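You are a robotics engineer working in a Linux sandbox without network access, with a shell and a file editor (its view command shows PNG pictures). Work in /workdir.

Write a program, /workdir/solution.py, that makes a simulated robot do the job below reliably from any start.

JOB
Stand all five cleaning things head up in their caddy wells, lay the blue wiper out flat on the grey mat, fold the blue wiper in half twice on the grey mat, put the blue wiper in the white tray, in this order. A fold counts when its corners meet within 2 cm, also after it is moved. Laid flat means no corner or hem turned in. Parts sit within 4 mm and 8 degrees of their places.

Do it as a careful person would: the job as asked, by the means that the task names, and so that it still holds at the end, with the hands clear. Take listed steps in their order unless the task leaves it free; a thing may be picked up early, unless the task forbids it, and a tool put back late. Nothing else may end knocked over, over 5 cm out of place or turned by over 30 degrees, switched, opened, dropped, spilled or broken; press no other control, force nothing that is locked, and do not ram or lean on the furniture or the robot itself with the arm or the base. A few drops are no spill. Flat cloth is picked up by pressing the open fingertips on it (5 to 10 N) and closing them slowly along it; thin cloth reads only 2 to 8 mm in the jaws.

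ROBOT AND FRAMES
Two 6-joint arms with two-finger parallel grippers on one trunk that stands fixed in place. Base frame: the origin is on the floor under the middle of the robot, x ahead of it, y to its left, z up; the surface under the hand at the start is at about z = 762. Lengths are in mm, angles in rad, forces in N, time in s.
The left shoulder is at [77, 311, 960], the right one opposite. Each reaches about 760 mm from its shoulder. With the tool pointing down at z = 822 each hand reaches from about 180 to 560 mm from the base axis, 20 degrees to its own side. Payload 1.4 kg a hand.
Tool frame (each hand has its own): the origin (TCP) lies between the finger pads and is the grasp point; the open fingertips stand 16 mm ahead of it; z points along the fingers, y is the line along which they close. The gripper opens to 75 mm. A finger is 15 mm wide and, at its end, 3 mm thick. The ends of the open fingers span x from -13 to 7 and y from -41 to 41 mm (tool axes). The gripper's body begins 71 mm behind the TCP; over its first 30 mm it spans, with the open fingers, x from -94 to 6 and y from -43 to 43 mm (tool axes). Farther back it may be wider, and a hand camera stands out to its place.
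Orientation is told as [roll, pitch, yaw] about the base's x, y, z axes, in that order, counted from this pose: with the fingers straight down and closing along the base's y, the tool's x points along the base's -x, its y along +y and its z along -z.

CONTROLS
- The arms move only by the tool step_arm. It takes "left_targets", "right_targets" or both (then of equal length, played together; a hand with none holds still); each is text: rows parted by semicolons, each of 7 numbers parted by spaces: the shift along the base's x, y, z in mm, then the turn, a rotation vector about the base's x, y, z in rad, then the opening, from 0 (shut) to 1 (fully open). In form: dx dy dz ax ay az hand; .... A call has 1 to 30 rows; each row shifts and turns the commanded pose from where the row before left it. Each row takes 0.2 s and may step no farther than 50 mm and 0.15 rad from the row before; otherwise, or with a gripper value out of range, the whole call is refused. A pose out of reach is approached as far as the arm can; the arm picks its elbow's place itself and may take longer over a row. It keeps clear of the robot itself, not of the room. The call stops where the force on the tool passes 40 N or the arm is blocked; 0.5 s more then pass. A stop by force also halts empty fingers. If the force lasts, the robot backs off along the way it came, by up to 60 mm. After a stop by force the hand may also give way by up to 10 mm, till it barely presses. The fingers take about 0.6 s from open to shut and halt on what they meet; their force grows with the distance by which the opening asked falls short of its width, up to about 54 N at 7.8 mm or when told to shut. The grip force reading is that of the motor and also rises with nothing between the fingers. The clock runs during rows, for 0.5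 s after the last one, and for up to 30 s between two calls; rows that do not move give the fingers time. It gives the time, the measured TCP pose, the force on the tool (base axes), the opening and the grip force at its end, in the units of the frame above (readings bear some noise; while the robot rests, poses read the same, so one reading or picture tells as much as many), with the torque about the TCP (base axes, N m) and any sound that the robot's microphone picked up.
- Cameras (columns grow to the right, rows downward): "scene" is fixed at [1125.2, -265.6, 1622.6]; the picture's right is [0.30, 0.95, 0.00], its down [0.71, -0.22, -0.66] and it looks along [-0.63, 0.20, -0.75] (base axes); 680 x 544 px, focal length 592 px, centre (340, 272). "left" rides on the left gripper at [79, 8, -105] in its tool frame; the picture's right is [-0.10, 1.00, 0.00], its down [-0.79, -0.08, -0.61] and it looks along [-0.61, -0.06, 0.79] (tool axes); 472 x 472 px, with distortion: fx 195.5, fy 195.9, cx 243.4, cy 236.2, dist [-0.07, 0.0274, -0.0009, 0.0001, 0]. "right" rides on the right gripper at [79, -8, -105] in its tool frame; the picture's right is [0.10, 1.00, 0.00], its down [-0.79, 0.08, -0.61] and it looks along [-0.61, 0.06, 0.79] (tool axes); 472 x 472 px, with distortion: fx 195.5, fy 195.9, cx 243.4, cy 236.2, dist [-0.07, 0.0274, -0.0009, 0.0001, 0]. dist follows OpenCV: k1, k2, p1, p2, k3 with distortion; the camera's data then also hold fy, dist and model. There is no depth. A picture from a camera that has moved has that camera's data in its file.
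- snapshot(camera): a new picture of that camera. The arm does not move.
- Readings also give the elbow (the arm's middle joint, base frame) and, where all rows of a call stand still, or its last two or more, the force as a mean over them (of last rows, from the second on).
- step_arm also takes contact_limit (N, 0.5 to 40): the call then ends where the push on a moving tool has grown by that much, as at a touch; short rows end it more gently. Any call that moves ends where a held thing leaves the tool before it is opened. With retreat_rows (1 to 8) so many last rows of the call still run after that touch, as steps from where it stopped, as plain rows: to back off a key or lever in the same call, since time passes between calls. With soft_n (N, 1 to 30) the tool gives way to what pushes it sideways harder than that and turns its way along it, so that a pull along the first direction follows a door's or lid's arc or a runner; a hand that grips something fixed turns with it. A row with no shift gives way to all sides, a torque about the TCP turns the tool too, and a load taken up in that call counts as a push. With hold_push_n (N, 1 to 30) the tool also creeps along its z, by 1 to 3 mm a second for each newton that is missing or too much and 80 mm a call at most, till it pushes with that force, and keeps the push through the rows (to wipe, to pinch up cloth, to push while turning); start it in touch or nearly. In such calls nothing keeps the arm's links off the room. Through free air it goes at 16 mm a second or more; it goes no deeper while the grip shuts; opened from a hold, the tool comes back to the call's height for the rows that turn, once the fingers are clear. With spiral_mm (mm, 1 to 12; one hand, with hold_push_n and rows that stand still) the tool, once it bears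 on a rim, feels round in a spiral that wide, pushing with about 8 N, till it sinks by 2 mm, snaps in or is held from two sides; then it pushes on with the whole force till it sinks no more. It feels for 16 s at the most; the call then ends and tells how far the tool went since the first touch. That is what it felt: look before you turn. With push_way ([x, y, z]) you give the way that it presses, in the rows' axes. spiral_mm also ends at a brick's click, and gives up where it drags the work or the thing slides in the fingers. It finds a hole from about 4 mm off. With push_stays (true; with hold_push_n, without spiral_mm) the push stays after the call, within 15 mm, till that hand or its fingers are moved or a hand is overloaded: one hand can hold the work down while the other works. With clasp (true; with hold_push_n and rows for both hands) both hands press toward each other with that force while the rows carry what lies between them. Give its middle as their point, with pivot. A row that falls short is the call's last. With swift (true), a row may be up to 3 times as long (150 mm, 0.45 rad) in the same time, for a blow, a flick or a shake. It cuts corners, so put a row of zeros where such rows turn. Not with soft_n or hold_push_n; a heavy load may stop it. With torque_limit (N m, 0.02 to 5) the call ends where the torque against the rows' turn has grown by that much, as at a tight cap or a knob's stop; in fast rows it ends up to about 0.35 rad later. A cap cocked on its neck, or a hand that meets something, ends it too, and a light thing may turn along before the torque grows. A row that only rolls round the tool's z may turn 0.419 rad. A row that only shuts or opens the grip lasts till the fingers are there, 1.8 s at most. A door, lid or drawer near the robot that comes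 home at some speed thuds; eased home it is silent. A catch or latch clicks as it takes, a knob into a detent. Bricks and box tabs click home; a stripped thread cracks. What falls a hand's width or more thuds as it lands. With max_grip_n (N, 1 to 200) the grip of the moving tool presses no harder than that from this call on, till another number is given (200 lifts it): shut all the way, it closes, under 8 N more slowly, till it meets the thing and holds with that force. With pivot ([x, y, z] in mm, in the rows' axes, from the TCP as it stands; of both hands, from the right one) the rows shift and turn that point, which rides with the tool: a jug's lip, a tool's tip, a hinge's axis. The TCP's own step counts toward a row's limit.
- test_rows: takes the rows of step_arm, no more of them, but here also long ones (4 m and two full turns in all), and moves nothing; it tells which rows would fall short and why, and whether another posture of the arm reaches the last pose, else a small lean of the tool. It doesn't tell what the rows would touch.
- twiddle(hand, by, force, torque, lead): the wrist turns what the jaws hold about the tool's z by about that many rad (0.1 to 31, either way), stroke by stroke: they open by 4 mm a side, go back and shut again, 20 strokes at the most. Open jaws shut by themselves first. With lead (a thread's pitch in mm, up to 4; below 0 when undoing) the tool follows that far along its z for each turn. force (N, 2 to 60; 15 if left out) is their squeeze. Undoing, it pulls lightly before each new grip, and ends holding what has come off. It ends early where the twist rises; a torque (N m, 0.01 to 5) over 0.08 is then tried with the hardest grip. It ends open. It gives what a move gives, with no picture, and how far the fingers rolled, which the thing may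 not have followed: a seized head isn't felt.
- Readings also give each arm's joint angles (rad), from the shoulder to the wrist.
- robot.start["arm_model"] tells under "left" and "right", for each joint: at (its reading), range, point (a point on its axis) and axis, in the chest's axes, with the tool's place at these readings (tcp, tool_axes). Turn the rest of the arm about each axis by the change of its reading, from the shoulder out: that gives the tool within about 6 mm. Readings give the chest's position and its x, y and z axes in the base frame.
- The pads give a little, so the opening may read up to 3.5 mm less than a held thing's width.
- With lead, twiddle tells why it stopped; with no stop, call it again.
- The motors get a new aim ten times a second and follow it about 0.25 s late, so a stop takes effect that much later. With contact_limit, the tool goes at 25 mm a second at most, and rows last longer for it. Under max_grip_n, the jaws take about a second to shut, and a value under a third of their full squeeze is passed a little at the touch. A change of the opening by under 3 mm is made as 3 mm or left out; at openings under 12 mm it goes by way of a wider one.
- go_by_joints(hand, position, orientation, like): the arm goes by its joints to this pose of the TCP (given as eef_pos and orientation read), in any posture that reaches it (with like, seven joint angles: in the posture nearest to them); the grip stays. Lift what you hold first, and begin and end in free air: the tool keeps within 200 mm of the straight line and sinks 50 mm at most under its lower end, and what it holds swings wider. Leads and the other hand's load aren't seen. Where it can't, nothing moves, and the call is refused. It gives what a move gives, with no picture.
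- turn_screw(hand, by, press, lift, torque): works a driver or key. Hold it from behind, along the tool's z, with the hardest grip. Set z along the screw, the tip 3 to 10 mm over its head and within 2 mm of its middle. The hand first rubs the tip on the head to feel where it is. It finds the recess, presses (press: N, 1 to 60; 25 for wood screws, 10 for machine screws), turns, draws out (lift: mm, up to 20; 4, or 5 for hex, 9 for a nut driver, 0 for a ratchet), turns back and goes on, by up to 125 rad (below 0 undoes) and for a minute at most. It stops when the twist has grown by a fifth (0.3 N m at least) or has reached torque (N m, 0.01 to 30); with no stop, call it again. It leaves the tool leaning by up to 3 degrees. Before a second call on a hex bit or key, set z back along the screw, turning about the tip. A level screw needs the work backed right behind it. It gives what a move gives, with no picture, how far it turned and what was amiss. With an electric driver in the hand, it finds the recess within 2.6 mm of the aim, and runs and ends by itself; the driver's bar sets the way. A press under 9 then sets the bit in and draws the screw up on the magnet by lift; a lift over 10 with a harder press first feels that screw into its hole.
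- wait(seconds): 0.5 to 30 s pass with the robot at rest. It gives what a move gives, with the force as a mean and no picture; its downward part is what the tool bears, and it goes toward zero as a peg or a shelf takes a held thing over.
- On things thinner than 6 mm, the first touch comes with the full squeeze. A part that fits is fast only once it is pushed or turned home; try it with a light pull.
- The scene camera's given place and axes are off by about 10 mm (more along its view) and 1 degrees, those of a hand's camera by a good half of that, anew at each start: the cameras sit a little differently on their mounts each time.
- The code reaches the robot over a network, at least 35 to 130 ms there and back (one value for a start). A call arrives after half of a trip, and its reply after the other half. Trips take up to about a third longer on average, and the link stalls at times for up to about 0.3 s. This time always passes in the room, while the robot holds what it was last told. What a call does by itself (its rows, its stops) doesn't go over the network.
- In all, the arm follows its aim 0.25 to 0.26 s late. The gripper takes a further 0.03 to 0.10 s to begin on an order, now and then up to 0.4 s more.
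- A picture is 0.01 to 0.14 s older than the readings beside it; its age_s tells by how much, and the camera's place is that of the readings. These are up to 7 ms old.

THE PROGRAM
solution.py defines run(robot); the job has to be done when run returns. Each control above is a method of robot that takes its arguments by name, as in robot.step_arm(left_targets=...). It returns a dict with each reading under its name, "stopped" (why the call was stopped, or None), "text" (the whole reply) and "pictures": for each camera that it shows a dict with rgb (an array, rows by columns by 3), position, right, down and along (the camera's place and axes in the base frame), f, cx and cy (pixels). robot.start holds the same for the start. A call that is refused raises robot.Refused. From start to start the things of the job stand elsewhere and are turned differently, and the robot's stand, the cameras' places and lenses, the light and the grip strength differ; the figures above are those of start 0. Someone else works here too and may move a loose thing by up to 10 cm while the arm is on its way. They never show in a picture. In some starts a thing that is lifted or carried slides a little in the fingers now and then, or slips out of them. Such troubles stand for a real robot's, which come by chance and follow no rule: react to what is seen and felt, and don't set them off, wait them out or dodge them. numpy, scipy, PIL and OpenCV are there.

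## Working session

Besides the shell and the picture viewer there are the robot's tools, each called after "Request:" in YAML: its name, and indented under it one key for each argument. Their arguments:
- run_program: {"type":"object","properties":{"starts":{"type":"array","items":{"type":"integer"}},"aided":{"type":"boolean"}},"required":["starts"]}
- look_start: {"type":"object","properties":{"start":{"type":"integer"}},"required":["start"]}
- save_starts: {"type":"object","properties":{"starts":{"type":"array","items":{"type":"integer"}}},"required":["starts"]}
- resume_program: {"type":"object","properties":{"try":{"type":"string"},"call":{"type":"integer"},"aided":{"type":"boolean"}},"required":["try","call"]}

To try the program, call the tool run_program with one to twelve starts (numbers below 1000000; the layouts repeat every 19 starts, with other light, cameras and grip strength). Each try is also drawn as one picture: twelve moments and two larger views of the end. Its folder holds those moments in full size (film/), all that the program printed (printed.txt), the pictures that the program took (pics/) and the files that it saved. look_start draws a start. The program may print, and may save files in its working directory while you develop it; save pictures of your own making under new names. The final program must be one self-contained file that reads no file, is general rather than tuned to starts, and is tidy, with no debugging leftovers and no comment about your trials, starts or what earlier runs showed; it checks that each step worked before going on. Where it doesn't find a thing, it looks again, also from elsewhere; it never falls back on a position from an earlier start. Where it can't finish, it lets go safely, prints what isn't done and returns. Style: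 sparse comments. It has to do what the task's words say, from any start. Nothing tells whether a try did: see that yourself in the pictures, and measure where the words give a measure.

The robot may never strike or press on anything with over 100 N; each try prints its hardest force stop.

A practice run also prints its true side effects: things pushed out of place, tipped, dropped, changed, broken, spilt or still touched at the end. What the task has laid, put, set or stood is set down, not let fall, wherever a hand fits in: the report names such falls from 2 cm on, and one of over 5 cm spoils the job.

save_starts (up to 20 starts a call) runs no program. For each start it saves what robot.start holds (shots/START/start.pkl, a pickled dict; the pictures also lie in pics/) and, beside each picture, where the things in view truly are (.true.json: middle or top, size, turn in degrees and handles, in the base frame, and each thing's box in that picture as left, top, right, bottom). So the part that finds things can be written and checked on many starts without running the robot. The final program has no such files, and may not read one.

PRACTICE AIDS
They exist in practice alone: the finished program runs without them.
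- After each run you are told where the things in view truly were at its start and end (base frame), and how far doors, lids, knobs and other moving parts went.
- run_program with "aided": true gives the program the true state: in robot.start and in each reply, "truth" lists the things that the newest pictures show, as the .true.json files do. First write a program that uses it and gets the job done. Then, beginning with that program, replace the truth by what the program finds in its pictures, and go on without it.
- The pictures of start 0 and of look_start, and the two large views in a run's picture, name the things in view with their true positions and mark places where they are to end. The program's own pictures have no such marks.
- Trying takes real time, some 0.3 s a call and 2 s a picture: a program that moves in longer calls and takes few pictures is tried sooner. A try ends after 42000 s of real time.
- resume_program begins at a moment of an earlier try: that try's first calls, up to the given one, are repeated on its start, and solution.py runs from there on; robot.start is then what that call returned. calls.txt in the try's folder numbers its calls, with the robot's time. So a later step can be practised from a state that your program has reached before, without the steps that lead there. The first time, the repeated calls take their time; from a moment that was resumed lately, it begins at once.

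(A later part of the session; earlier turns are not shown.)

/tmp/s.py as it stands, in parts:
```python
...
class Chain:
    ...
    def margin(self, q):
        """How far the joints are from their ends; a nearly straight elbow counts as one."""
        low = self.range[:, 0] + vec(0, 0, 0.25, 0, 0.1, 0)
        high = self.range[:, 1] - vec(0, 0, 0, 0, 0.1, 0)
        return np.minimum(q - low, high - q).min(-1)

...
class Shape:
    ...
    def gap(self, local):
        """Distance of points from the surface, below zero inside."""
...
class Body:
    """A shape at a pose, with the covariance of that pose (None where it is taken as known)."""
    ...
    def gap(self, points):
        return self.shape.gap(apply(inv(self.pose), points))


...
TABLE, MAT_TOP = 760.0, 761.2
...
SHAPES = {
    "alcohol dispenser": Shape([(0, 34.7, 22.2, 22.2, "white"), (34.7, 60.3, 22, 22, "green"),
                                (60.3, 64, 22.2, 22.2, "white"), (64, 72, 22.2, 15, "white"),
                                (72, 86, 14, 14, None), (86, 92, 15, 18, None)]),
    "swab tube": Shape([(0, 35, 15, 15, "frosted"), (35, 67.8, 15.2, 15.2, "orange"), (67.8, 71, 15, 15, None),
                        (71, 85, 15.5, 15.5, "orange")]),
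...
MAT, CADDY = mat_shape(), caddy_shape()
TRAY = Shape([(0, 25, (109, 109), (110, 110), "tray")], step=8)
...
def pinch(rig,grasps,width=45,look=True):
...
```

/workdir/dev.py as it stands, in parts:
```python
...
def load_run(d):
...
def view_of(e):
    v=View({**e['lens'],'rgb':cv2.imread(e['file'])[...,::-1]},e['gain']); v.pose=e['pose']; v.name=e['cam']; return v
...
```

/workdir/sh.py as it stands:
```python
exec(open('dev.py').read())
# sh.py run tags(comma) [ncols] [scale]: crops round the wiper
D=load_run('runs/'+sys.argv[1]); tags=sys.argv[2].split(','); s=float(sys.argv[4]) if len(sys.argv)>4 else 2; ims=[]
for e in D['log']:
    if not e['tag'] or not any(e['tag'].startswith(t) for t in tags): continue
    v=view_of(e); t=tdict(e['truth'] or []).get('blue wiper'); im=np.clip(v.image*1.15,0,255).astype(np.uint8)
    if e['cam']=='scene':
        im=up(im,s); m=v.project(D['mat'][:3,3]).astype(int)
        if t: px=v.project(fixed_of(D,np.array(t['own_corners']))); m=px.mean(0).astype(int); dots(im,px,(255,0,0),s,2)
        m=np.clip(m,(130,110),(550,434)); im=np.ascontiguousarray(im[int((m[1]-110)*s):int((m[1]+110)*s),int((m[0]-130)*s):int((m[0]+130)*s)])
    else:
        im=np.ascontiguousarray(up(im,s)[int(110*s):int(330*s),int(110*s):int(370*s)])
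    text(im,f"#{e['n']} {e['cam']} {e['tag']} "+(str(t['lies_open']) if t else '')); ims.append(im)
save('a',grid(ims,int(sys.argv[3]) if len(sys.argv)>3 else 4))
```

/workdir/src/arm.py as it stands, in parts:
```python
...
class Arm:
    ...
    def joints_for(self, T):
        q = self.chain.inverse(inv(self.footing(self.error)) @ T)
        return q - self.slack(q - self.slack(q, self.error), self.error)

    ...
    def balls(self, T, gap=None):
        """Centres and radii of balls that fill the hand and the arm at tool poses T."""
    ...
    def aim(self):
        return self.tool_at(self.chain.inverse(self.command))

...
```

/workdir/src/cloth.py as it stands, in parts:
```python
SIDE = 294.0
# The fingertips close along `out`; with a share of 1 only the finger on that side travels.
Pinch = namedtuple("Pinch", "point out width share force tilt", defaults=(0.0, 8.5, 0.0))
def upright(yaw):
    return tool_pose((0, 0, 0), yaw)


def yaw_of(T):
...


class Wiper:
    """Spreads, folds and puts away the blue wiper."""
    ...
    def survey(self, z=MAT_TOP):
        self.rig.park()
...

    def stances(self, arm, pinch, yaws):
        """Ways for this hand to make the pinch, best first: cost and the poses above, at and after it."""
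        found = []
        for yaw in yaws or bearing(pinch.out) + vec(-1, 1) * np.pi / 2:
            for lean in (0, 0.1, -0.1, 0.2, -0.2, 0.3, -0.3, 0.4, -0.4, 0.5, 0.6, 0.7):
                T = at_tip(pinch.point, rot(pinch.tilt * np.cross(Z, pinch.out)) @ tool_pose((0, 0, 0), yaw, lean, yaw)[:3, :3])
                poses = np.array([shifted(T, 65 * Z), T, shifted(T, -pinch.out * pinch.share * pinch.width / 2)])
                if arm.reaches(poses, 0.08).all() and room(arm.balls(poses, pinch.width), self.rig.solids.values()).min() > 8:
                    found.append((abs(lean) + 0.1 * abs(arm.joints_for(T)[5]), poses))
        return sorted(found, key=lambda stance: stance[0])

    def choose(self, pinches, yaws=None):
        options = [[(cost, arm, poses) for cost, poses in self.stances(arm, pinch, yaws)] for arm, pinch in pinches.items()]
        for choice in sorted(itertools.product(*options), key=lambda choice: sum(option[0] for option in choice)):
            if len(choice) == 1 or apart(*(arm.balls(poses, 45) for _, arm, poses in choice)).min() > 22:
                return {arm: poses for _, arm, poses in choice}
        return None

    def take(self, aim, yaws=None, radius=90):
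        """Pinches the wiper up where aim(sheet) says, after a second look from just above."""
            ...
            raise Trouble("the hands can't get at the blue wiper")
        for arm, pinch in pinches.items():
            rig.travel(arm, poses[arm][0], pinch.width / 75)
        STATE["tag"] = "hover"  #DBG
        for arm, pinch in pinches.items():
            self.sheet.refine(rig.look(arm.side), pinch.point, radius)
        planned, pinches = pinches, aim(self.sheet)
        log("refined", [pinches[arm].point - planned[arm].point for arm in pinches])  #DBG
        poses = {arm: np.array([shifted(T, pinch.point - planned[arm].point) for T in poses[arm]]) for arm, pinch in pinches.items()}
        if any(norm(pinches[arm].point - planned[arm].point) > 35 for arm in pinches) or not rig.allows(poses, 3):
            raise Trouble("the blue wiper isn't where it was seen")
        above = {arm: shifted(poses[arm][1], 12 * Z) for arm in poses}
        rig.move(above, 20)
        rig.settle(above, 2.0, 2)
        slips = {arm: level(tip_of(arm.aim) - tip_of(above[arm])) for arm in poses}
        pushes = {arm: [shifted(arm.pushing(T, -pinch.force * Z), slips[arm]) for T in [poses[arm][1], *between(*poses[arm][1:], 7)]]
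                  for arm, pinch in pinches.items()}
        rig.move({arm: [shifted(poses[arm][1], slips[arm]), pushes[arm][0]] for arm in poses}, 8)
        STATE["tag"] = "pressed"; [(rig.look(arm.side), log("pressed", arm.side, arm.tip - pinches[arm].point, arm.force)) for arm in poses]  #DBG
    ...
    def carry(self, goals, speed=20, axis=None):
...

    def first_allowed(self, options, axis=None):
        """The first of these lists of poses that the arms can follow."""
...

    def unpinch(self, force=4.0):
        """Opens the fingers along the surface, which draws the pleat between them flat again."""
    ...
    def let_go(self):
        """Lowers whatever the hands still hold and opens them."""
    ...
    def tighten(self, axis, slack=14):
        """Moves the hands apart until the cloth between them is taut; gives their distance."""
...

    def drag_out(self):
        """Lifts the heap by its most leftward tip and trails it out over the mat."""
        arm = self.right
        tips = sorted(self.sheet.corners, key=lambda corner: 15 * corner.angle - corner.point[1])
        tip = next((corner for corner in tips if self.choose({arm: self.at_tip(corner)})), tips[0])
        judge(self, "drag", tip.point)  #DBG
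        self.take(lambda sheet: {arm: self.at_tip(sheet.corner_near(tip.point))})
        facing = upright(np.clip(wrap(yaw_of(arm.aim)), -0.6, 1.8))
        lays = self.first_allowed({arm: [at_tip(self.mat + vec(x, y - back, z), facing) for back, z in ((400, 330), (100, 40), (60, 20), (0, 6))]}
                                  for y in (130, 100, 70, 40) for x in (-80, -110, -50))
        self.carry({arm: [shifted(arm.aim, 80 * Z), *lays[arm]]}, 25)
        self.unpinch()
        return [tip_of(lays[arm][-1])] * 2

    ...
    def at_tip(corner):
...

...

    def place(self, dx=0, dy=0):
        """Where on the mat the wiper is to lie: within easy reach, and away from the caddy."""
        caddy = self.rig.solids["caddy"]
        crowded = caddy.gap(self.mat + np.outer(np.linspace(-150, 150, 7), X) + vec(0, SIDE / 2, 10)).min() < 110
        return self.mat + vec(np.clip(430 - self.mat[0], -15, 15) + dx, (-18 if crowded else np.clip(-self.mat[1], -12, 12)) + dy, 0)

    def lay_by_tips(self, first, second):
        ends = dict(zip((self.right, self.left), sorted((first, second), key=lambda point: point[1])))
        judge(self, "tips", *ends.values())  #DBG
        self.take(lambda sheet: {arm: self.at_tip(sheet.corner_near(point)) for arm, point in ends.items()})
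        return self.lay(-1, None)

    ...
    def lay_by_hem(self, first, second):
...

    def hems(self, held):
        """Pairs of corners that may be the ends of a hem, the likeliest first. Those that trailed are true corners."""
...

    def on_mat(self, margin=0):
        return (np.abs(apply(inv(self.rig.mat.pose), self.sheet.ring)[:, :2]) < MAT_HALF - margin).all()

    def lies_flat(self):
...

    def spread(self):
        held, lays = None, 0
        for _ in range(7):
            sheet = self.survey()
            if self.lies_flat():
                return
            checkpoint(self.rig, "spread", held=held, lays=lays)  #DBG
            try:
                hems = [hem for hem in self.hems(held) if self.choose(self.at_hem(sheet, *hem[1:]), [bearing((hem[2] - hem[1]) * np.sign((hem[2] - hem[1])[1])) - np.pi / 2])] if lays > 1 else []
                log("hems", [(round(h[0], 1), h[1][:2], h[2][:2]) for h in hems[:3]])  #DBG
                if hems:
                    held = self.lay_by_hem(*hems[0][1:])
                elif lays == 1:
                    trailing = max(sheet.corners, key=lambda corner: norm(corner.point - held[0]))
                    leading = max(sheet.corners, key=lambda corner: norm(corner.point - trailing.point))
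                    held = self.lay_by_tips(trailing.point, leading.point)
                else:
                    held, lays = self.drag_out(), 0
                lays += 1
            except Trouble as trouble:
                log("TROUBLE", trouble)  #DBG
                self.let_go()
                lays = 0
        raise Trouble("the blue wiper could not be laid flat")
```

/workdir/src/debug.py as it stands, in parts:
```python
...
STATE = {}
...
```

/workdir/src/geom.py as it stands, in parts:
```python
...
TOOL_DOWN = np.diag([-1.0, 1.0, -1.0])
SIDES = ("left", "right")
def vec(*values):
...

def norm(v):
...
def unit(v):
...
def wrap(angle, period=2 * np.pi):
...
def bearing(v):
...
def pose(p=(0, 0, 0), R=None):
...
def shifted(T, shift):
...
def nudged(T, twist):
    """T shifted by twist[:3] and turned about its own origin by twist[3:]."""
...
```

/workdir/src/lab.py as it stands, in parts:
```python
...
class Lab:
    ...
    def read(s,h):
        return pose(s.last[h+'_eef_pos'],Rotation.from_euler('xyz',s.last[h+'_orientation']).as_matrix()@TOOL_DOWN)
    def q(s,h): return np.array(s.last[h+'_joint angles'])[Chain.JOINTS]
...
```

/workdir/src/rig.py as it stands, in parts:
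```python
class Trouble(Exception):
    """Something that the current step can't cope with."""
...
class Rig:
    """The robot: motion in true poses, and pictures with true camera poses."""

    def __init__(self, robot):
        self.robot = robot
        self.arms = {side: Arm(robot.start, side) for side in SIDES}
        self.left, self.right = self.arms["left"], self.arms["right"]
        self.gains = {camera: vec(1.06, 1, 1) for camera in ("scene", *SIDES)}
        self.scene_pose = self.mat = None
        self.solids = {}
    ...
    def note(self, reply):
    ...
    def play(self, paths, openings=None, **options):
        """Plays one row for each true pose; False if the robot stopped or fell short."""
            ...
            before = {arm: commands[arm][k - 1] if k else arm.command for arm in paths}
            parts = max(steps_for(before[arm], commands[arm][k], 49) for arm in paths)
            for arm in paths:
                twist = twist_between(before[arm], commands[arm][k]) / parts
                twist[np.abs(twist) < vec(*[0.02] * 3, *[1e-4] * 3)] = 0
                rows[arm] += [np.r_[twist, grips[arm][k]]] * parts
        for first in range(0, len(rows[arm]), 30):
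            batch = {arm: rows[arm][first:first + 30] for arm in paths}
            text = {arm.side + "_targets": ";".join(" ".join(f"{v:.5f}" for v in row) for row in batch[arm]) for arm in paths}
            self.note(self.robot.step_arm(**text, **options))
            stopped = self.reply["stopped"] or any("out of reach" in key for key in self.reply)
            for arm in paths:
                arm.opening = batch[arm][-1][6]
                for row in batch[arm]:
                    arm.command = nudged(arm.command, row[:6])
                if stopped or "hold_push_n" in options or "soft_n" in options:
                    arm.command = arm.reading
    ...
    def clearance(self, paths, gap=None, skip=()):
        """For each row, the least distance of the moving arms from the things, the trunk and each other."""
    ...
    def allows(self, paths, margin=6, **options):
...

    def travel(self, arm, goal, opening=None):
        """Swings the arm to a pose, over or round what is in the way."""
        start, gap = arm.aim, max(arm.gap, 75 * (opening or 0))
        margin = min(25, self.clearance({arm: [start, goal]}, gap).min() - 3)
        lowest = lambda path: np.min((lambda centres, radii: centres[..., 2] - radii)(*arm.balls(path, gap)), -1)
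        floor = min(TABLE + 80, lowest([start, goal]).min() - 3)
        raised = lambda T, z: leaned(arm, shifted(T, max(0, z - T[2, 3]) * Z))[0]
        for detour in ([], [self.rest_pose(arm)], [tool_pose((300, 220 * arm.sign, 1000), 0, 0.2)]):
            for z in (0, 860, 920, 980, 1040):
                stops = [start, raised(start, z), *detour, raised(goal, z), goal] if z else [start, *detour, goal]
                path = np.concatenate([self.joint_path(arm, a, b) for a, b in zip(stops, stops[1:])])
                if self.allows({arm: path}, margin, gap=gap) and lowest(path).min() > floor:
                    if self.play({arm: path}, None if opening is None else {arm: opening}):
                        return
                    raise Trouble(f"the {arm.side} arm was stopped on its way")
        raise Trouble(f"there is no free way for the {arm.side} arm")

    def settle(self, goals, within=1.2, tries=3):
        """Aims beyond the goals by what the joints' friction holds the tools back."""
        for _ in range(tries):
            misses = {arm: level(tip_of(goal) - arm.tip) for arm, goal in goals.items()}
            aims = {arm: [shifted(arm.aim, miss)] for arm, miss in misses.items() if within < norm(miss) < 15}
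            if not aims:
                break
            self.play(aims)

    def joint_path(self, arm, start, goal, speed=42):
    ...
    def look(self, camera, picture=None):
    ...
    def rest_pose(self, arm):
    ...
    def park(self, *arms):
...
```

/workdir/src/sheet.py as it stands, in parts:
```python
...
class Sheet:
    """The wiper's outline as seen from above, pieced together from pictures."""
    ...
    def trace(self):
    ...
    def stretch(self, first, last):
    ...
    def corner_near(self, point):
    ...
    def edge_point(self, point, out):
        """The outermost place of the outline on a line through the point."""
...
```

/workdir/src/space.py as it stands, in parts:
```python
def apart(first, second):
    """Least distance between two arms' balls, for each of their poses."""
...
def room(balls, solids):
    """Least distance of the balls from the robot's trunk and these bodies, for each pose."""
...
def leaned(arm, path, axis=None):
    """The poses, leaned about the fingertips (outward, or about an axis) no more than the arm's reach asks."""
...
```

View /workdir/v/a.png

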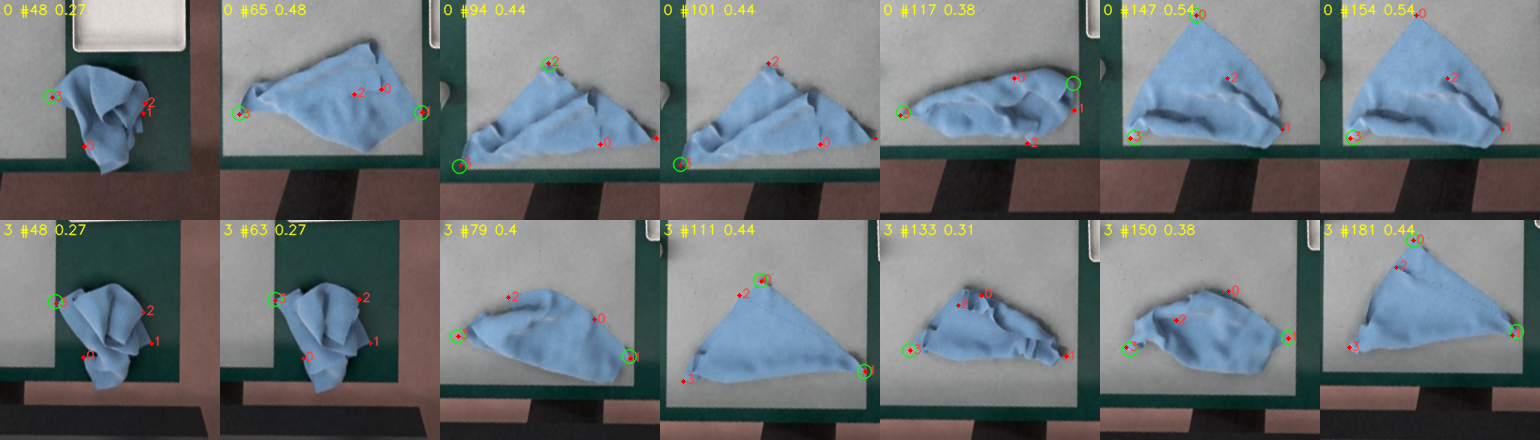

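```bash
cd /workdir; grep -h "refined\|pressed" runs/035_start0/dbg.txt runs/035_start3/dbg.txt | cut -c1-150 | head -60; ls runs/035_start0/cp* runs/035_start3/cp*; rm -f v/a.png; python3 sh.py 035_start3 hover,pressed,lifted,opened,hang,down 6 1
```

```text
[75 #50] refined [array([-3.1, -2.9,  0. ])]
[79 #54] pressed right [ 0.4 -1.6  2. ] [ 1.5 -0.4  9.7]
[120 #69] refined [array([-2.6,  0.8,  0. ]), array([  6.8, -14.2,   0. ])]
[123 #72] pressed right [-0.3  1.1  2.3] [-0.5 -0.5  9.3]
[123 #73] pressed left [ 3.9 -0.3  2.7] [ 1.6 -1.8 10. ]
[173 #98] refined [array([11.5, 11.2,  0. ]), array([25.3, -1.7,  0. ])]
[186 #103] refined [array([-0.2, -0.5,  0. ])]
[189 #106] pressed right [-1.9  1.   5.2] [-0.7  1.9 10.2]
[227 #121] refined [array([ 23.6, -15.7,   0. ]), array([-0.1, -7.9,  0. ])]
[231 #124] pressed right [ 1.  -0.1  2.2] [ 0.3 -0.6  9.7]
[231 #125] pressed left [ 1.  -1.8  2.4] [-1.   1.2 10.5]
[277 #151] refined [array([11.3, 11.5,  0. ]), array([-1. ,  2.6,  0. ])]
[291 #156] refined [array([-10.6,  -0.3,   0. ])]
[295 #159] pressed right [-1.4  0.6  4.3] [ 0.2  2.1 10.3]
[75 #50] refined [array([-4.6, -1.7,  0. ])]
[79 #55] pressed right [0.8 2.3 1.2] [0.5 1.1 8.2]
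[100 #65] refined [array([-2.5,  5. ,  0. ])]
[103 #68] pressed right [0.4 0.8 0.4] [ 0.5 -0.4  9.1]
[135 #83] refined [array([-1.3,  2.4,  0. ]), array([  2.2, -13.6,   0. ])]
[139 #88] pressed right [-1.5  0.3  2.4] [-1.8  1.5 12.6]
[139 #89] pressed left [ 0.8 -1.1  3.9] [-2.2  1.8 12.2]
[181 #115] refined [array([ 7. , -0.6,  0. ]), array([1.6, 0.9, 0. ])]
[186 #120] pressed right [-0.4 -1.1  2.6] [-0.3 -0.2 12. ]
[186 #121] pressed left [ 1.1 -0.2  2.4] [-2.   2.3  9.5]
[213 #135] refined [array([-1. , -0.5,  0. ])]
[218 #139] pressed right [-1.3 -2.3  0.4] [-3.4 -3.7  8.8]
[255 #154] refined [array([-3.4,  6.3,  0. ]), array([-0.5, -2.1,  0. ])]
[259 #158] pressed right [-1.8 -0.4  2.1] [ 0.   0.6 12.8]
[259 #159] pressed left [-0.2 -1.3  2.1] [-0.7  2.7 10. ]
[300 #185] refined [array([6.2, 1.4, 0. ]), array([ 2.1, -1.7,  0. ])]
[304 #190] pressed right [1.2 0.8 2.7] [-0.4 -0.6 11.9]
[304 #191] pressed left [1.9 0.6 2.5] [-1.5  1.6  8.8]
runs/035_start0/cp_0047_cal.pkl
runs/035_start0/cp_0048_spread.pkl
runs/035_start0/cp_0065_spread.pkl
runs/035_start0/cp_0094_spread.pkl
runs/035_start0/cp_0101_spread.pkl
runs/035_start0/cp_0117_spread.pkl
runs/035_start0/cp_0147_spread.pkl
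runs/035_start0/cp_0154_spread.pkl
runs/035_start3/cp_0047_cal.pkl
runs/035_start3/cp_0048_spread.pkl
runs/035_start3/cp_0063_spread.pkl
runs/035_start3/cp_0079_spread.pkl
runs/035_start3/cp_0111_spread.pkl
runs/035_start3/cp_0133_spread.pkl
runs/035_start3/cp_0150_spread.pkl
runs/035_start3/cp_0181_spread.pkl
```

View /workdir/v/a.png

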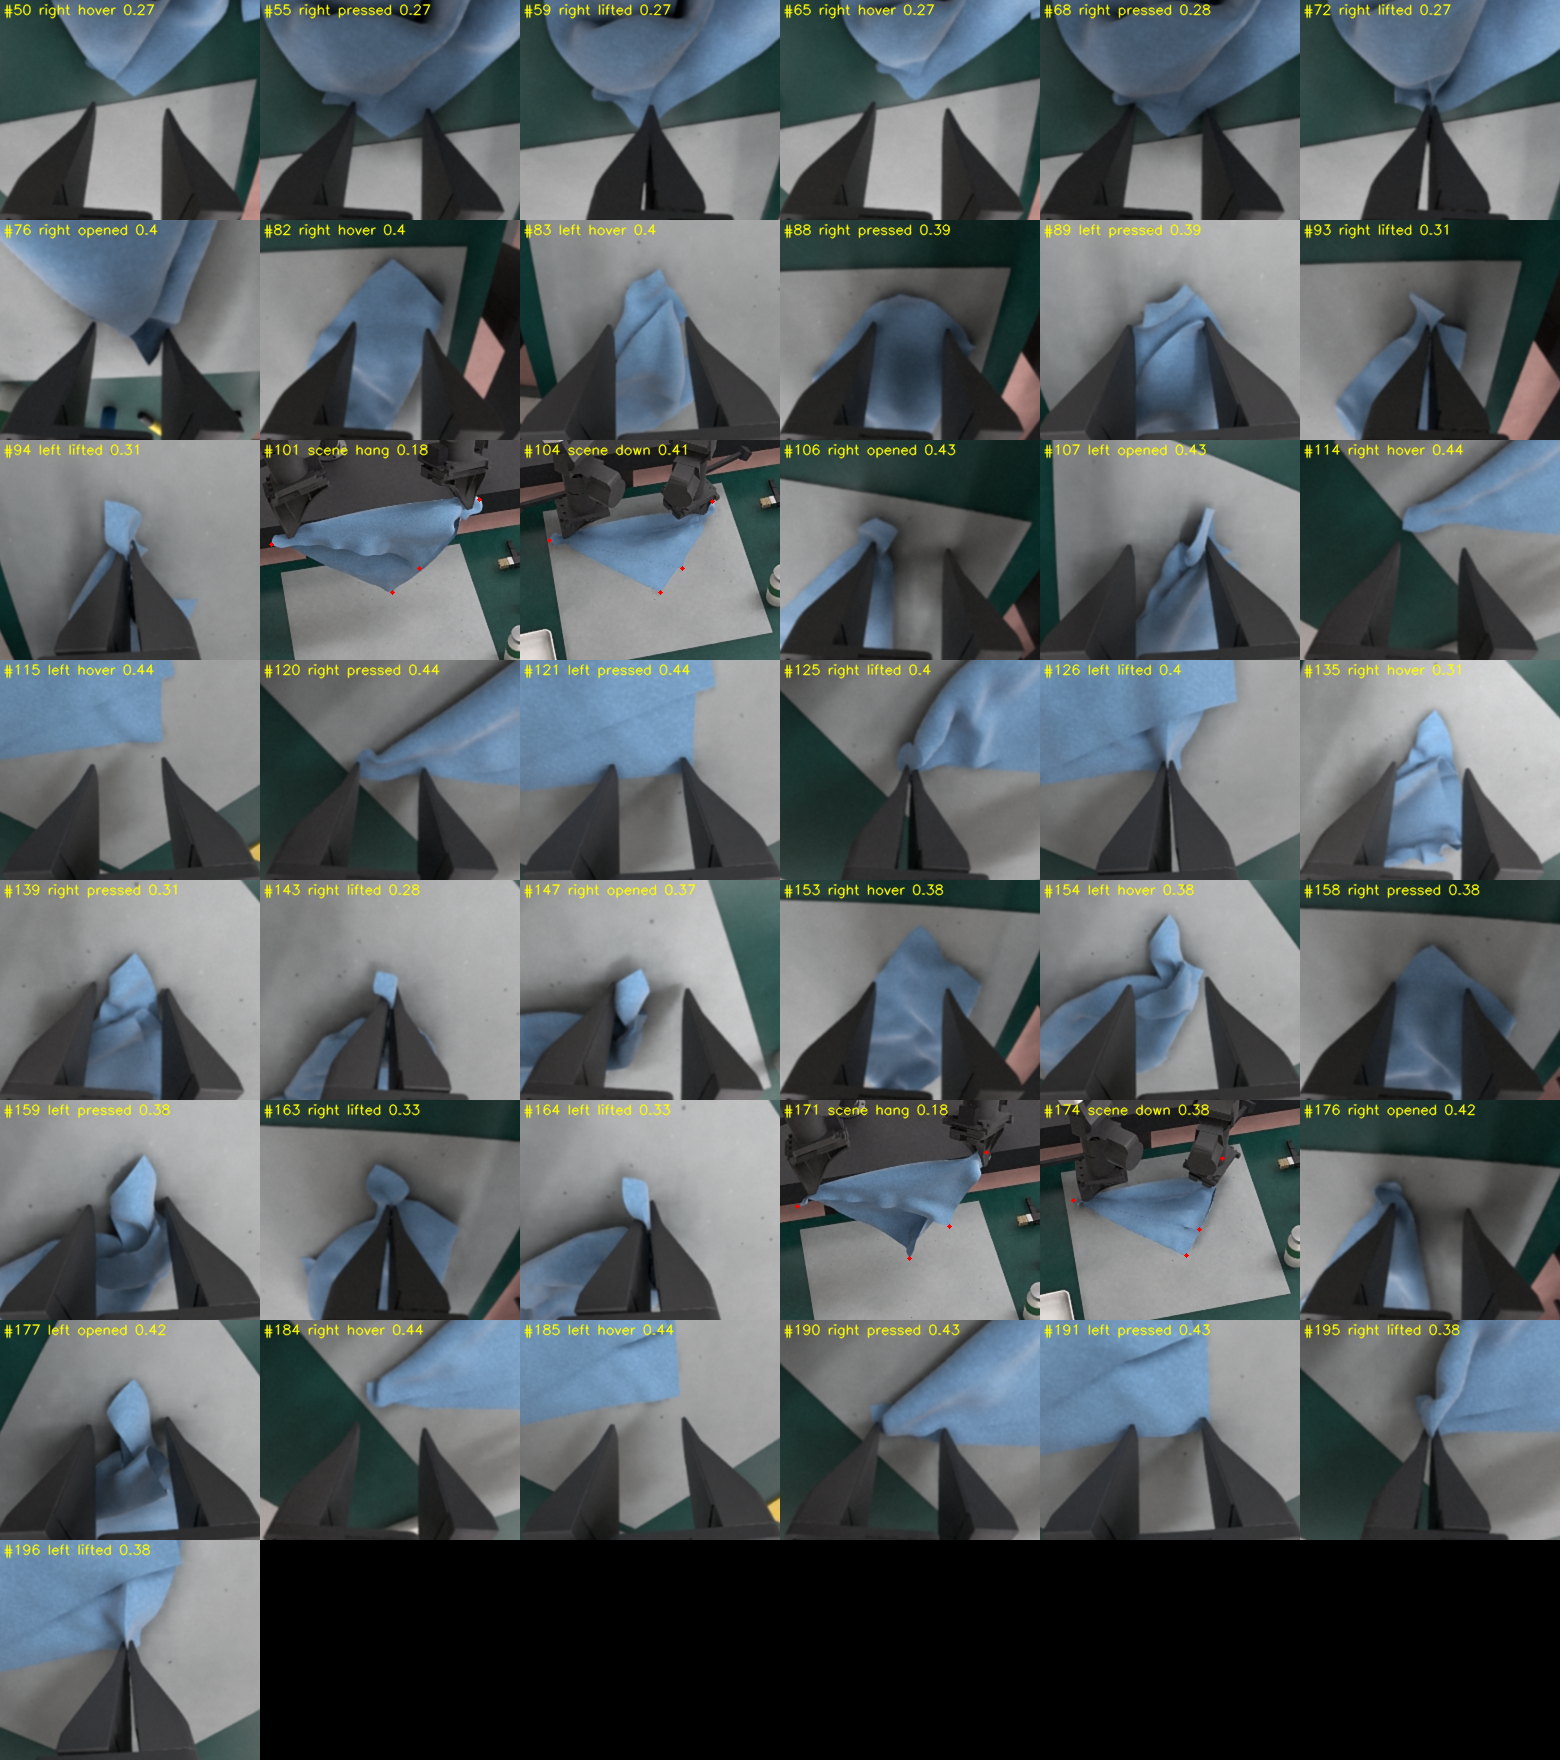

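```bash
cd /workdir
cat > fake.py <<'E'
exec(open('dev.py').read())
class Fake:
    """kinematic stand-in"""
    class Refused(Exception): pass
    def __init__(s,start):
        s.start=start; s.n=0; s.truth=None; s.t=0; s.state={k:v for k,v in start.items() if k.startswith(('left','right'))}
        s.T={a:pose(start[a+'_eef_pos'],Rotation.from_euler('xyz',start[a+'_orientation']).as_matrix()@TOOL_DOWN) for a in SIDES}; s.gap={a:75 for a in SIDES}; s.taut=None
    def reply(s):
        s.n+=1; r=dict(s.state,stopped=None,t=s.t)
        T=dict(s.T)
        if max(s.gap.values())<3 and s.taut:
            d=T['left'][:3,3]-T['right'][:3,3]; e=max(0,norm(d)-s.taut)*unit(d)/2; T={'left':shifted(T['left'],-e),'right':shifted(T['right'],e)}
        for a in SIDES:
            r[a+'_eef_pos']=T[a][:3,3]; r[a+'_orientation']=Rotation.from_matrix(T[a][:3,:3]@TOOL_DOWN).as_euler('xyz'); r[a+'_finger_gap']=s.gap[a]
        return r
    def step_arm(s,**k):
        for a in SIDES:
            if a+'_targets' in k:
                rows=[np.array(r.split(),float) for r in k[a+'_targets'].split(';')]
                for r in rows:
                    assert norm(r[:3])<=50 and norm(r[3:6])<=0.15 and 0<=r[6]<=1
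                    s.T[a]=nudged(s.T[a],r[:6]); s.gap[a]=max(2,75*r[6])
        s.t+=0.2*len(rows)+0.5; return s.reply()
    def wait(s,seconds): return s.reply()
    def snapshot(s,camera):
        p=s.start['pictures'][camera]; return dict(pictures={camera:{**p,'rgb':np.zeros((8,8,3),np.uint8)}})
def log(*a): print(*a)
def record(*a): pass
def checkpoint(*a,**k): pass
def judge(*a): pass
def report(*a): pass
def fake_rig(cp):
    D=pickle.load(open(cp,'rb')); f=Fake(D['start']); rig=Rig(f); rig.mat,rig.scene_pose,rig.gains=Body(MAT,D['mat']),D['scene'],D['gains']
    rig.solids={n:Body({**SHAPES,'caddy':CADDY,'tray':TRAY}[n],T) for n,T in D['solids'].items()}
    for s,a in rig.arms.items(): a.__dict__.update(D['arms'][s]); f.T[s]=a.command
    rig.note(f.reply()); return rig,D
def logged_sheet(run,n):
    return Sheet(view_of(next(e for e in load_run(run)['log'] if e['n']==n)))
Sheet.refine=lambda *a:None
_allows=Rig.allows
def why(self,paths,margin=6,**o):
    ok=_allows(self,paths,margin,**o)
    if not ok and os.environ.get('WHY'):
        b={a:a.balls(np.array(paths[a]) if a in paths else [a.aim],o.get('gap')) for a in self.arms.values()}
        print('  refused:',{a.side:('reach %.2f at %d/%d j%d'%((lambda m,q:(m.min(),m.argmin(),len(m),np.minimum(q-a.chain.range[:,0]-vec(0,0,.25,0,.1,0),a.chain.range[:,1]-q)[m.argmin()].argmin()))(a.chain.margin(a.joints_for(np.array(p))),a.joints_for(np.array(p)))),
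              'beam %.0f'%room(b[a],[]).min(),'room %.0f'%room(b[a],self.solids.values()).min()) for a,p in paths.items()},'apart %.0f at %d'%(apart(*b.values()).min(),apart(*b.values()).argmin()))
    return ok
Rig.allows=why
E
cat > an2.py <<'E'
exec(open('fake.py').read())
for run,n in (('035_start0',94),('035_start0',147),('035_start3',111)):
    rig,D=fake_rig(f'runs/{run}/cp_{n:04d}_spread.pkl'); w=Wiper(rig); w.sheet=logged_sheet('runs/'+run,n); rig.robot.taut=200
    for h in w.hems(D['more']['held'])[:2]:
        print(run,n,h)
        try: w.lay_by_hem(*h[1:]); print('ok',rig.robot.t)
        except Trouble as t: print('TROUBLE',t); w.let_go()
        rig.park()
E
WHY=1 python3 an2.py
```

```text
035_start0 94 (np.float64(2.5999682752467255), array([477.68,  12.71, 761.2 ]), array([272.9, 192.4, 761.2]))
refined [array([0., 0., 0.]), array([0., 0., 0.])]
pressed right [-10.12  -7.59 -28.34] [ 0.3  0.  -1.1]
pressed left [-13.73   6.26 -10.15] [-0.3 -0.2 -0.5]
lifted right GAP 2.0
lifted left GAP 2.0
  refused: {'right': ('reach -0.83 at 11/12 j2', 'beam 238', 'room 148'), 'left': ('reach -1.04 at 9/12 j2', 'beam 134', 'room 134')} apart 8 at 7
TROUBLE there is no room to carry the blue wiper
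035_start0 94 (np.float64(2.9320767879510528), array([ 328.3 , -189.27,  761.2 ]), array([477.68,  12.71, 761.2 ]))
refined [array([0., 0., 0.]), array([0., 0., 0.])]
pressed right [ -1.36  -9.15 -14.16] [ 0.3  0.  -1.1]
pressed left [-16.34  15.59 -30.67] [-0.3 -0.2 -0.5]
lifted right GAP 2.0
lifted left GAP 2.0
  refused: {'right': ('reach -0.85 at 8/9 j2', 'beam 197', 'room 148'), 'left': ('reach -1.05 at 3/9 j2', 'beam 222', 'room 148')} apart 44 at 1
TROUBLE there is no room to carry the blue wiper
035_start0 147 (np.float64(3.963711042859093), array([527.23,  30.36, 761.2 ]), array([283.39, 152.48, 761.2 ]))
  refused: {'left': ('reach 0.20 at 8/9 j5', 'beam 81', 'room 24')} apart 62 at 8
refined [array([0., 0., 0.]), array([0., 0., 0.])]
pressed right [-21.36 -16.27 -33.64] [ 0.3  0.  -1.1]
pressed left [-10.17   1.02 -12.7 ] [-0.3 -0.2 -0.5]
lifted right GAP 2.0
lifted left GAP 2.0
  refused: {'right': ('reach -0.85 at 14/15 j2', 'beam 270', 'room 148'), 'left': ('reach -1.04 at 12/15 j2', 'beam 144', 'room 144')} apart 3 at 8
TROUBLE there is no room to carry the blue wiper
  refused: {'left': ('reach 0.24 at 8/9 j3', 'beam 124', 'room 28')} apart 35 at 0
  refused: {'left': ('reach 0.23 at 0/11 j5', 'beam 108', 'room 35')} apart 30 at 0
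  refused: {'left': ('reach 0.23 at 0/12 j5', 'beam 122', 'room 63')} apart 8 at 1
  refused: {'left': ('reach 0.11 at 3/13 j3', 'beam 121', 'room 61')} apart 5 at 1
  refused: {'left': ('reach 0.13 at 13/15 j3', 'beam 123', 'room 64')} apart 13 at 1
  refused: {'left': ('reach 0.24 at 8/10 j3', 'beam 124', 'room 28')} apart 35 at 0
  refused: {'left': ('reach 0.23 at 0/12 j5', 'beam 108', 'room 35')} apart 30 at 0
  refused: {'left': ('reach 0.23 at 0/13 j5', 'beam 122', 'room 63')} apart 8 at 1
  refused: {'left': ('reach 0.11 at 3/14 j3', 'beam 121', 'room 61')} apart 5 at 1
  refused: {'left': ('reach 0.13 at 14/16 j3', 'beam 123', 'room 64')} apart 13 at 1
  refused: {'left': ('reach 0.24 at 15/16 j3', 'beam 104', 'room 57')} apart 28 at 1
  refused: {'left': ('reach 0.23 at 0/18 j5', 'beam 108', 'room 58')} apart 25 at 2
  refused: {'left': ('reach 0.23 at 0/19 j5', 'beam 122', 'room 63')} apart 8 at 1
  refused: {'left': ('reach 0.11 at 3/21 j3', 'beam 121', 'room 61')} apart 5 at 1
  refused: {'left': ('reach 0.13 at 21/23 j3', 'beam 123', 'room 64')} apart 13 at 1Traceback (most recent call last):
  File "/workdir/an2.py", line 8, in <module>
    rig.park()
    ~~~~~~~~^^
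  File "<string>", line 247, in park
  File "<string>", line 128, in travel
Trouble: there is no free way for the left arm
```

```bash
cd /workdir; python3 - <<'E'
s=open('/workdir/src/rig.py').read()
old=s[s.index('    def travel(self'):s.index('    def settle(self')]
new='''    def travel(self, arm, goal, opening=None):
        """Swings the arm to a pose, over or round what is in the way."""
        start, gap = arm.aim, max(arm.gap, 75 * (opening or 0))
        lowest = lambda path: np.min((lambda centres, radii: centres[..., 2] - radii)(*arm.balls(path, gap)), -1)
        floor = min(TABLE + 80, lowest([start, goal]).min() - 3)
        ends = self.clearance({arm: [start, goal]}, gap).min()
        raised = lambda T, z, aside=0: leaned(arm, shifted(T, vec(0, aside * arm.sign, max(0, z - T[2, 3]))))[0]
        ways = [[]] + [[raised(start, z, aside), raised(goal, z, aside)] for aside in (0, 70) for z in (860, 920, 980, 1040)]
        ways += [[raised(start, z), self.rest_pose(arm), raised(goal, z)] for z in (920, 1020)]
        for margin in (min(25, ends - 3), min(8, ends - 5)):
            for way in ways:
                stops = [start, *way, goal]
                path = np.concatenate([self.joint_path(arm, a, b) for a, b in zip(stops, stops[1:])])
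                if self.allows({arm: path}, margin, gap=gap) and lowest(path).min() > floor:
                    if self.play({arm: path}, None if opening is None else {arm: opening}):
                        return
                    raise Trouble(f"the {arm.side} arm was stopped on its way")
        raise Trouble(f"there is no free way for the {arm.side} arm")

'''
s=s.replace(old,new); open('/workdir/src/rig.py','w').write(s)
s=open('/workdir/src/cloth.py').read()
old=s[s.index('    def drag_out(self'):s.index('    def place(self')]
new='''    def drag_out(self, trailed):
        """Lifts the wiper near its most leftward tip, or the one that trailed last, and trails it out over the mat."""
        arm = self.right
        at_tip_of = lambda corner: {arm: Pinch(corner.point + DEEP * corner.inward, np.cross(Z, corner.inward), 50)}
        tips = sorted(self.sheet.corners, key=lambda corner: 15 * corner.angle + corner.point[1] * (1 if trailed else -1))
        tip = next((corner for corner in tips if self.choose(at_tip_of(corner))), tips[0])
        judge(self, "drag", tip.point)  #DBG
        self.take(lambda sheet: at_tip_of(sheet.corner_near(tip.point)))
        facing = upright(np.clip(wrap(yaw_of(arm.aim)), -0.6, 1.8))
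        steps = ((380, 330), (100, 40), (60, 20), (0, 6))
        lays = self.first_allowed({arm: [at_tip(self.mat + vec(x, y - back, z), facing) for back, z in steps]}
                                  for y in (100, 70, 40) for x in (-70, -100, -40))
        self.carry({arm: [shifted(arm.aim, 80 * Z), *lays[arm]]}, 25)
        self.unpinch()
        return -Y

    def lay(self, aim, way=None):
        """Hangs the wiper taut between two pinches and draws it down on the mat; gives the side that trailed."""
        pinches = aim(self.sheet)
        self.take(aim, [bearing(pinches[self.left].out) - np.pi / 2])
        poses = lambda spots, span: {arm: [at_tip(spot + arm.sign * span / 2 * Y, upright(0)) for spot in spots] for arm in pinches}
        self.carry({arm: shifted(arm.aim, 100 * Z) for arm in pinches}, 25)
        self.carry(poses([vec(400, self.mat[1] - 15, MAT_TOP + 320)], norm(self.left.tip - self.right.tip)), 25, -Y)
        span = self.tighten(-Y)
        STATE["tag"] = "hang"; self.rig.look("scene")  #DBG
        shifts = ((0, 0), (15, 0), (-15, 0), (0, -15), (30, 0), (-30, 0), (-15, -25), (15, -25))
        steps = lambda drag: ((SIDE + drag, SIDE + 12), (drag + 20, 40), (drag - 20, 20), (0, 6))
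        lays = self.first_allowed((poses([self.place(dx, dy) + vec(way * (SIDE / 2 - 10 - back), 0, z) for back, z in steps(drag)], span)
                                   for drag in (80, 55) for dx, dy in shifts), -Y)
        self.carry(lays, 20, -Y)
        STATE["tag"] = "down"; self.rig.look("scene")  #DBG
        self.unpinch()
        return -way * X

'''
s=s.replace(old,new)
old=s[s.index('    def lay_by_tips(self'):s.index('    def on_mat(self')]
new='''    def pair(self, first, second):
        """Pinches at two points that close along the line between them."""
        right, left = sorted((first, second), key=lambda point: point[1])
        share = np.clip((norm(left - right) - 165) / 45, 0, 1)
        return {self.right: Pinch(right, unit(right - left), 45, share), self.left: Pinch(left, unit(left - right), 45, share)}

    def at_tips(self, sheet, first, second):
        first, second = (sheet.corner_near(point).point for point in (first, second))
        depth = np.clip((norm(second - first) - 175) / 2, 30, DEEP)
        return self.pair(first + depth * unit(second - first), second - depth * unit(second - first))

    def at_hem(self, sheet, first, second):
        """Pinches on the edge between two corners, which follow each other counter-clockwise. A doubled tip is spared."""
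        corners = [sheet.corner_near(point) for point in (first, second)]
        along = unit(corners[1].point - corners[0].point)
        spare = np.clip(norm(corners[1].point - corners[0].point) - 195, 31, DEEP + 5)
        insets = [spare if corner.angle < 1.2 else 31 for corner in corners]
        edges = [sheet.edge_point(corner.point + way * inset * along, np.cross(along, Z)) for corner, inset, way in zip(corners, insets, (1, -1))]
        return self.pair(*(edge + 11 * np.cross(Z, along) for edge in edges))

    def can_pinch(self, pinches):
        return self.choose(pinches, [bearing(pinches[self.left].out) - np.pi / 2]) is not None

    def hems(self, trailed):
        """Pairs of corners that may be the ends of a hem, the likeliest first. What trailed farthest is a true corner."""
        sheet, found = self.sheet, []
        for a, b in itertools.permutations(sheet.corners, 2):
            along, edge = b.point - a.point, sheet.stretch(a.index, b.index)
            bulge = np.cross(edge - a.point, unit(along))[:, 2]
            if 200 < norm(along) < SIDE + 30 and len(edge) * sheet.CELL < 1.4 * norm(along) and abs(unit(along)[1]) > 0.4:
                lags = (sheet.ring @ trailed).max() - np.array([a.point, b.point]) @ trailed
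                cost = (abs(norm(along) - SIDE) / 50 + bulge.max() / 15 - bulge.min() / 40 + lags.min() / 30 + lags.max() / 200
                        + sum(max(0, corner.angle - 1.7) for corner in (a, b)) * 2)
                found.append((cost, a.point, b.point))
        return sorted(found, key=lambda hem: hem[0])

'''
s=s.replace(old,new)
old=s[s.index('    def spread(self'):]
new='''    def open_further(self, trailed):
        """One step from a heap by way of a cone and a triangle to a square; gives the side that trailed."""
        sheet = self.sheet
        if trailed is not None and trailed[0]:
            log("hems", [(round(float(h[0]), 1), h[1][:2], h[2][:2]) for h in self.hems(trailed)[:3]])  #DBG
            for _, first, second in self.hems(trailed):
                if self.can_pinch(self.at_hem(sheet, first, second)):
                    judge(self, "hem", first, second)  #DBG
                    return self.lay(lambda seen: self.at_hem(seen, first, second), np.sign(second[1] - first[1]))
        elif trailed is not None:
            first = max(sheet.corners, key=lambda corner: corner.point @ trailed).point
            second = max(sheet.corners, key=lambda corner: norm(corner.point - first)).point
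            if norm(second - first) > 280 and self.can_pinch(self.at_tips(sheet, first, second)):
                judge(self, "tips", first, second)  #DBG
                return self.lay(lambda seen: self.at_tips(seen, first, second), -1)
        return self.drag_out(trailed is not None)

    def spread(self, trailed=None):
        for _ in range(6):
            self.survey()
            if self.lies_flat() and not STATE.get("go on"):
                return
            checkpoint(self.rig, "spread", trailed=trailed)  #DBG
            try:
                trailed = self.open_further(trailed)
            except Trouble as trouble:
                log("TROUBLE", trouble)  #DBG
                trailed = None if self.holds else trailed
                self.let_go()
        self.survey()
        raise Trouble("the blue wiper could not be laid flat")
'''
s=s.replace(old,new)
s=s.replace('SIDE = 294.0\n','SIDE, DEEP = 294.0, 70.0\n')
s=s.replace('''        poses = {arm: np.array([shifted(T, pinch.point - planned[arm].point) for T in poses[arm]]) for arm, pinch in pinches.items()}
        if any(norm(pinches[arm].point - planned[arm].point) > 35 for arm in pinches) or not rig.allows(poses, 3):
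''','''        poses = self.choose(pinches, {arm: yaw_of(poses[arm][1]) for arm in poses})
        if not poses or any(norm(pinches[arm].point - planned[arm].point) > 35 for arm in pinches):
''')
s=s.replace('''    def stances(self, arm, pinch, yaws):''','''    def stances(self, arm, pinch, facing):''')
s=s.replace('''        for yaw in yaws or bearing(pinch.out) + vec(-1, 1) * np.pi / 2:
''','''        yaws = bearing(pinch.out) + vec(-1, 1) * np.pi / 2
        for yaw in yaws if facing is None else yaws[np.cos(yaws - facing) > 0]:
''')
s=s.replace('''    def choose(self, pinches, yaws=None):
        options = [[(cost, arm, poses) for cost, poses in self.stances(arm, pinch, yaws)] for arm, pinch in pinches.items()]''','''    def choose(self, pinches, yaws=None):
        options = [[(cost, arm, poses) for cost, poses in self.stances(arm, pinch, (yaws or {}).get(arm))] for arm, pinch in pinches.items()]''')
s=s.replace("self.take(aim, [bearing(pinches[self.left].out) - np.pi / 2])","self.take(aim, dict.fromkeys(pinches, 0.0))")
s=s.replace("self.choose(pinches, [bearing(pinches[self.left].out) - np.pi / 2])","self.choose(pinches, dict.fromkeys(pinches, 0.0))")
s=s.replace("def lay(self, aim, way=None)","def lay(self, aim, way)")
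open('/workdir/src/cloth.py','w').write(s)
E
cat > an2.py <<'E'
exec(open('fake.py').read())
log=lambda *a:None
for run,n,tr in (('035_start0',48,None),('035_start0',65,-Y),('035_start0',94,X),('035_start0',147,X),('035_start3',79,-Y),('035_start3',111,X)):
  for dm in (vec(0,0,0),vec(50,-50,0),vec(50,50,0),vec(-50,50,0),vec(0,-50,0)):
    rig,D=fake_rig(f'runs/{run}/cp_{n:04d}_spread.pkl'); rig.mat.pose=shifted(rig.mat.pose,dm); rig.solids={k:Body(b.shape,shifted(b.pose,dm)) for k,b in rig.solids.items()}
    w=Wiper(rig); w.sheet=logged_sheet('runs/'+run,n); w.sheet.blue=np.roll(w.sheet.blue,(int(dm[0]/2),int(dm[1]/2)),(0,1)); w.sheet.trace(); rig.robot.taut=200
    try: r=w.open_further(tr); rig.park(); print(run,n,rig.mat.pose[:2,3].round(),'ok',r,round(rig.robot.t))
    except Trouble as t: print(run,n,rig.mat.pose[:2,3].round(),'TROUBLE',t)
E
time python3 an2.py
```

```text
035_start0 48 [463. -21.] ok [-0. -1. -0.] 25
035_start0 48 [513. -71.] ok [-0. -1. -0.] 25
035_start0 48 [513.  29.] ok [-0. -1. -0.] 26
035_start0 48 [413.  29.] ok [-0. -1. -0.] 25
035_start0 48 [463. -71.] ok [-0. -1. -0.] 24
035_start0 65 [463. -21.] ok [1. 0. 0.] 38
035_start0 65 [513. -71.] ok [1. 0. 0.] 38
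035_start0 65 [513.  29.] ok [1. 0. 0.] 38
035_start0 65 [413.  29.] ok [1. 0. 0.] 37
035_start0 65 [463. -71.] ok [1. 0. 0.] 37
035_start0 94 [463. -21.] ok [-1. -0. -0.] 40
035_start0 94 [513. -71.] ok [-1. -0. -0.] 42
035_start0 94 [513.  29.] ok [-1. -0. -0.] 40
035_start0 94 [413.  29.] TROUBLE there is no room to carry the blue wiper
035_start0 94 [463. -71.] ok [-1. -0. -0.] 40
035_start0 147 [463. -21.] TROUBLE there is no room to carry the blue wiper
035_start0 147 [513. -71.] ok [-1. -0. -0.] 42
035_start0 147 [513.  29.] TROUBLE there is no room to carry the blue wiper
035_start0 147 [413.  29.] TROUBLE there is no room to carry the blue wiper
035_start0 147 [463. -71.] ok [-1. -0. -0.] 42
035_start3 79 [405.  72.] ok [1. 0. 0.] 36
035_start3 79 [455.  22.] ok [1. 0. 0.] 37
035_start3 79 [455. 122.] ok [1. 0. 0.] 37
035_start3 79 [355. 122.] ok [1. 0. 0.] 36
035_start3 79 [405.  22.] ok [1. 0. 0.] 36
035_start3 111 [405.  72.] ok [-1. -0. -0.] 40
035_start3 111 [455.  22.] ok [-1. -0. -0.] 41
035_start3 111 [455. 122.] ok [-1. -0. -0.] 40
035_start3 111 [355. 122.] TROUBLE there is no room to lay the blue wiper down
035_start3 111 [405.  22.] ok [-1. -0. -0.] 40
real	0m32.877s
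user	0m30.506s
sys	0m0.643s
```

```bash
cd /workdir; sed -i "s/for run,n,tr in .*/for run,n,tr in (('035_start0',94,X),('035_start0',147,X)):/" an2.py; WHY=1 python3 an2.py | grep -B1 TROUBLE
```

```text
  refused: {'right': ('reach 0.14 at 8/9 j3', 'beam 149', 'room 148'), 'left': ('reach 0.11 at 8/9 j3', 'beam 201', 'room 148')} apart -6 at 2
035_start0 94 [413.  29.] TROUBLE there is no room to carry the blue wiper
--
  refused: {'right': ('reach 0.14 at 14/15 j3', 'beam 262', 'room 148'), 'left': ('reach 0.14 at 14/15 j3', 'beam 147', 'room 147')} apart 7 at 5
035_start0 147 [463. -21.] TROUBLE there is no room to carry the blue wiper
--
  refused: {'right': ('reach 0.14 at 14/15 j3', 'beam 269', 'room 148'), 'left': ('reach 0.11 at 14/15 j3', 'beam 179', 'room 148')} apart 6 at 6
035_start0 147 [513.  29.] TROUBLE there is no room to carry the blue wiper
--
  refused: {'right': ('reach 0.14 at 14/15 j3', 'beam 224', 'room 148'), 'left': ('reach 0.11 at 14/15 j3', 'beam 123', 'room 123')} apart -13 at 6
035_start0 147 [413.  29.] TROUBLE there is no room to carry the blue wiper
```

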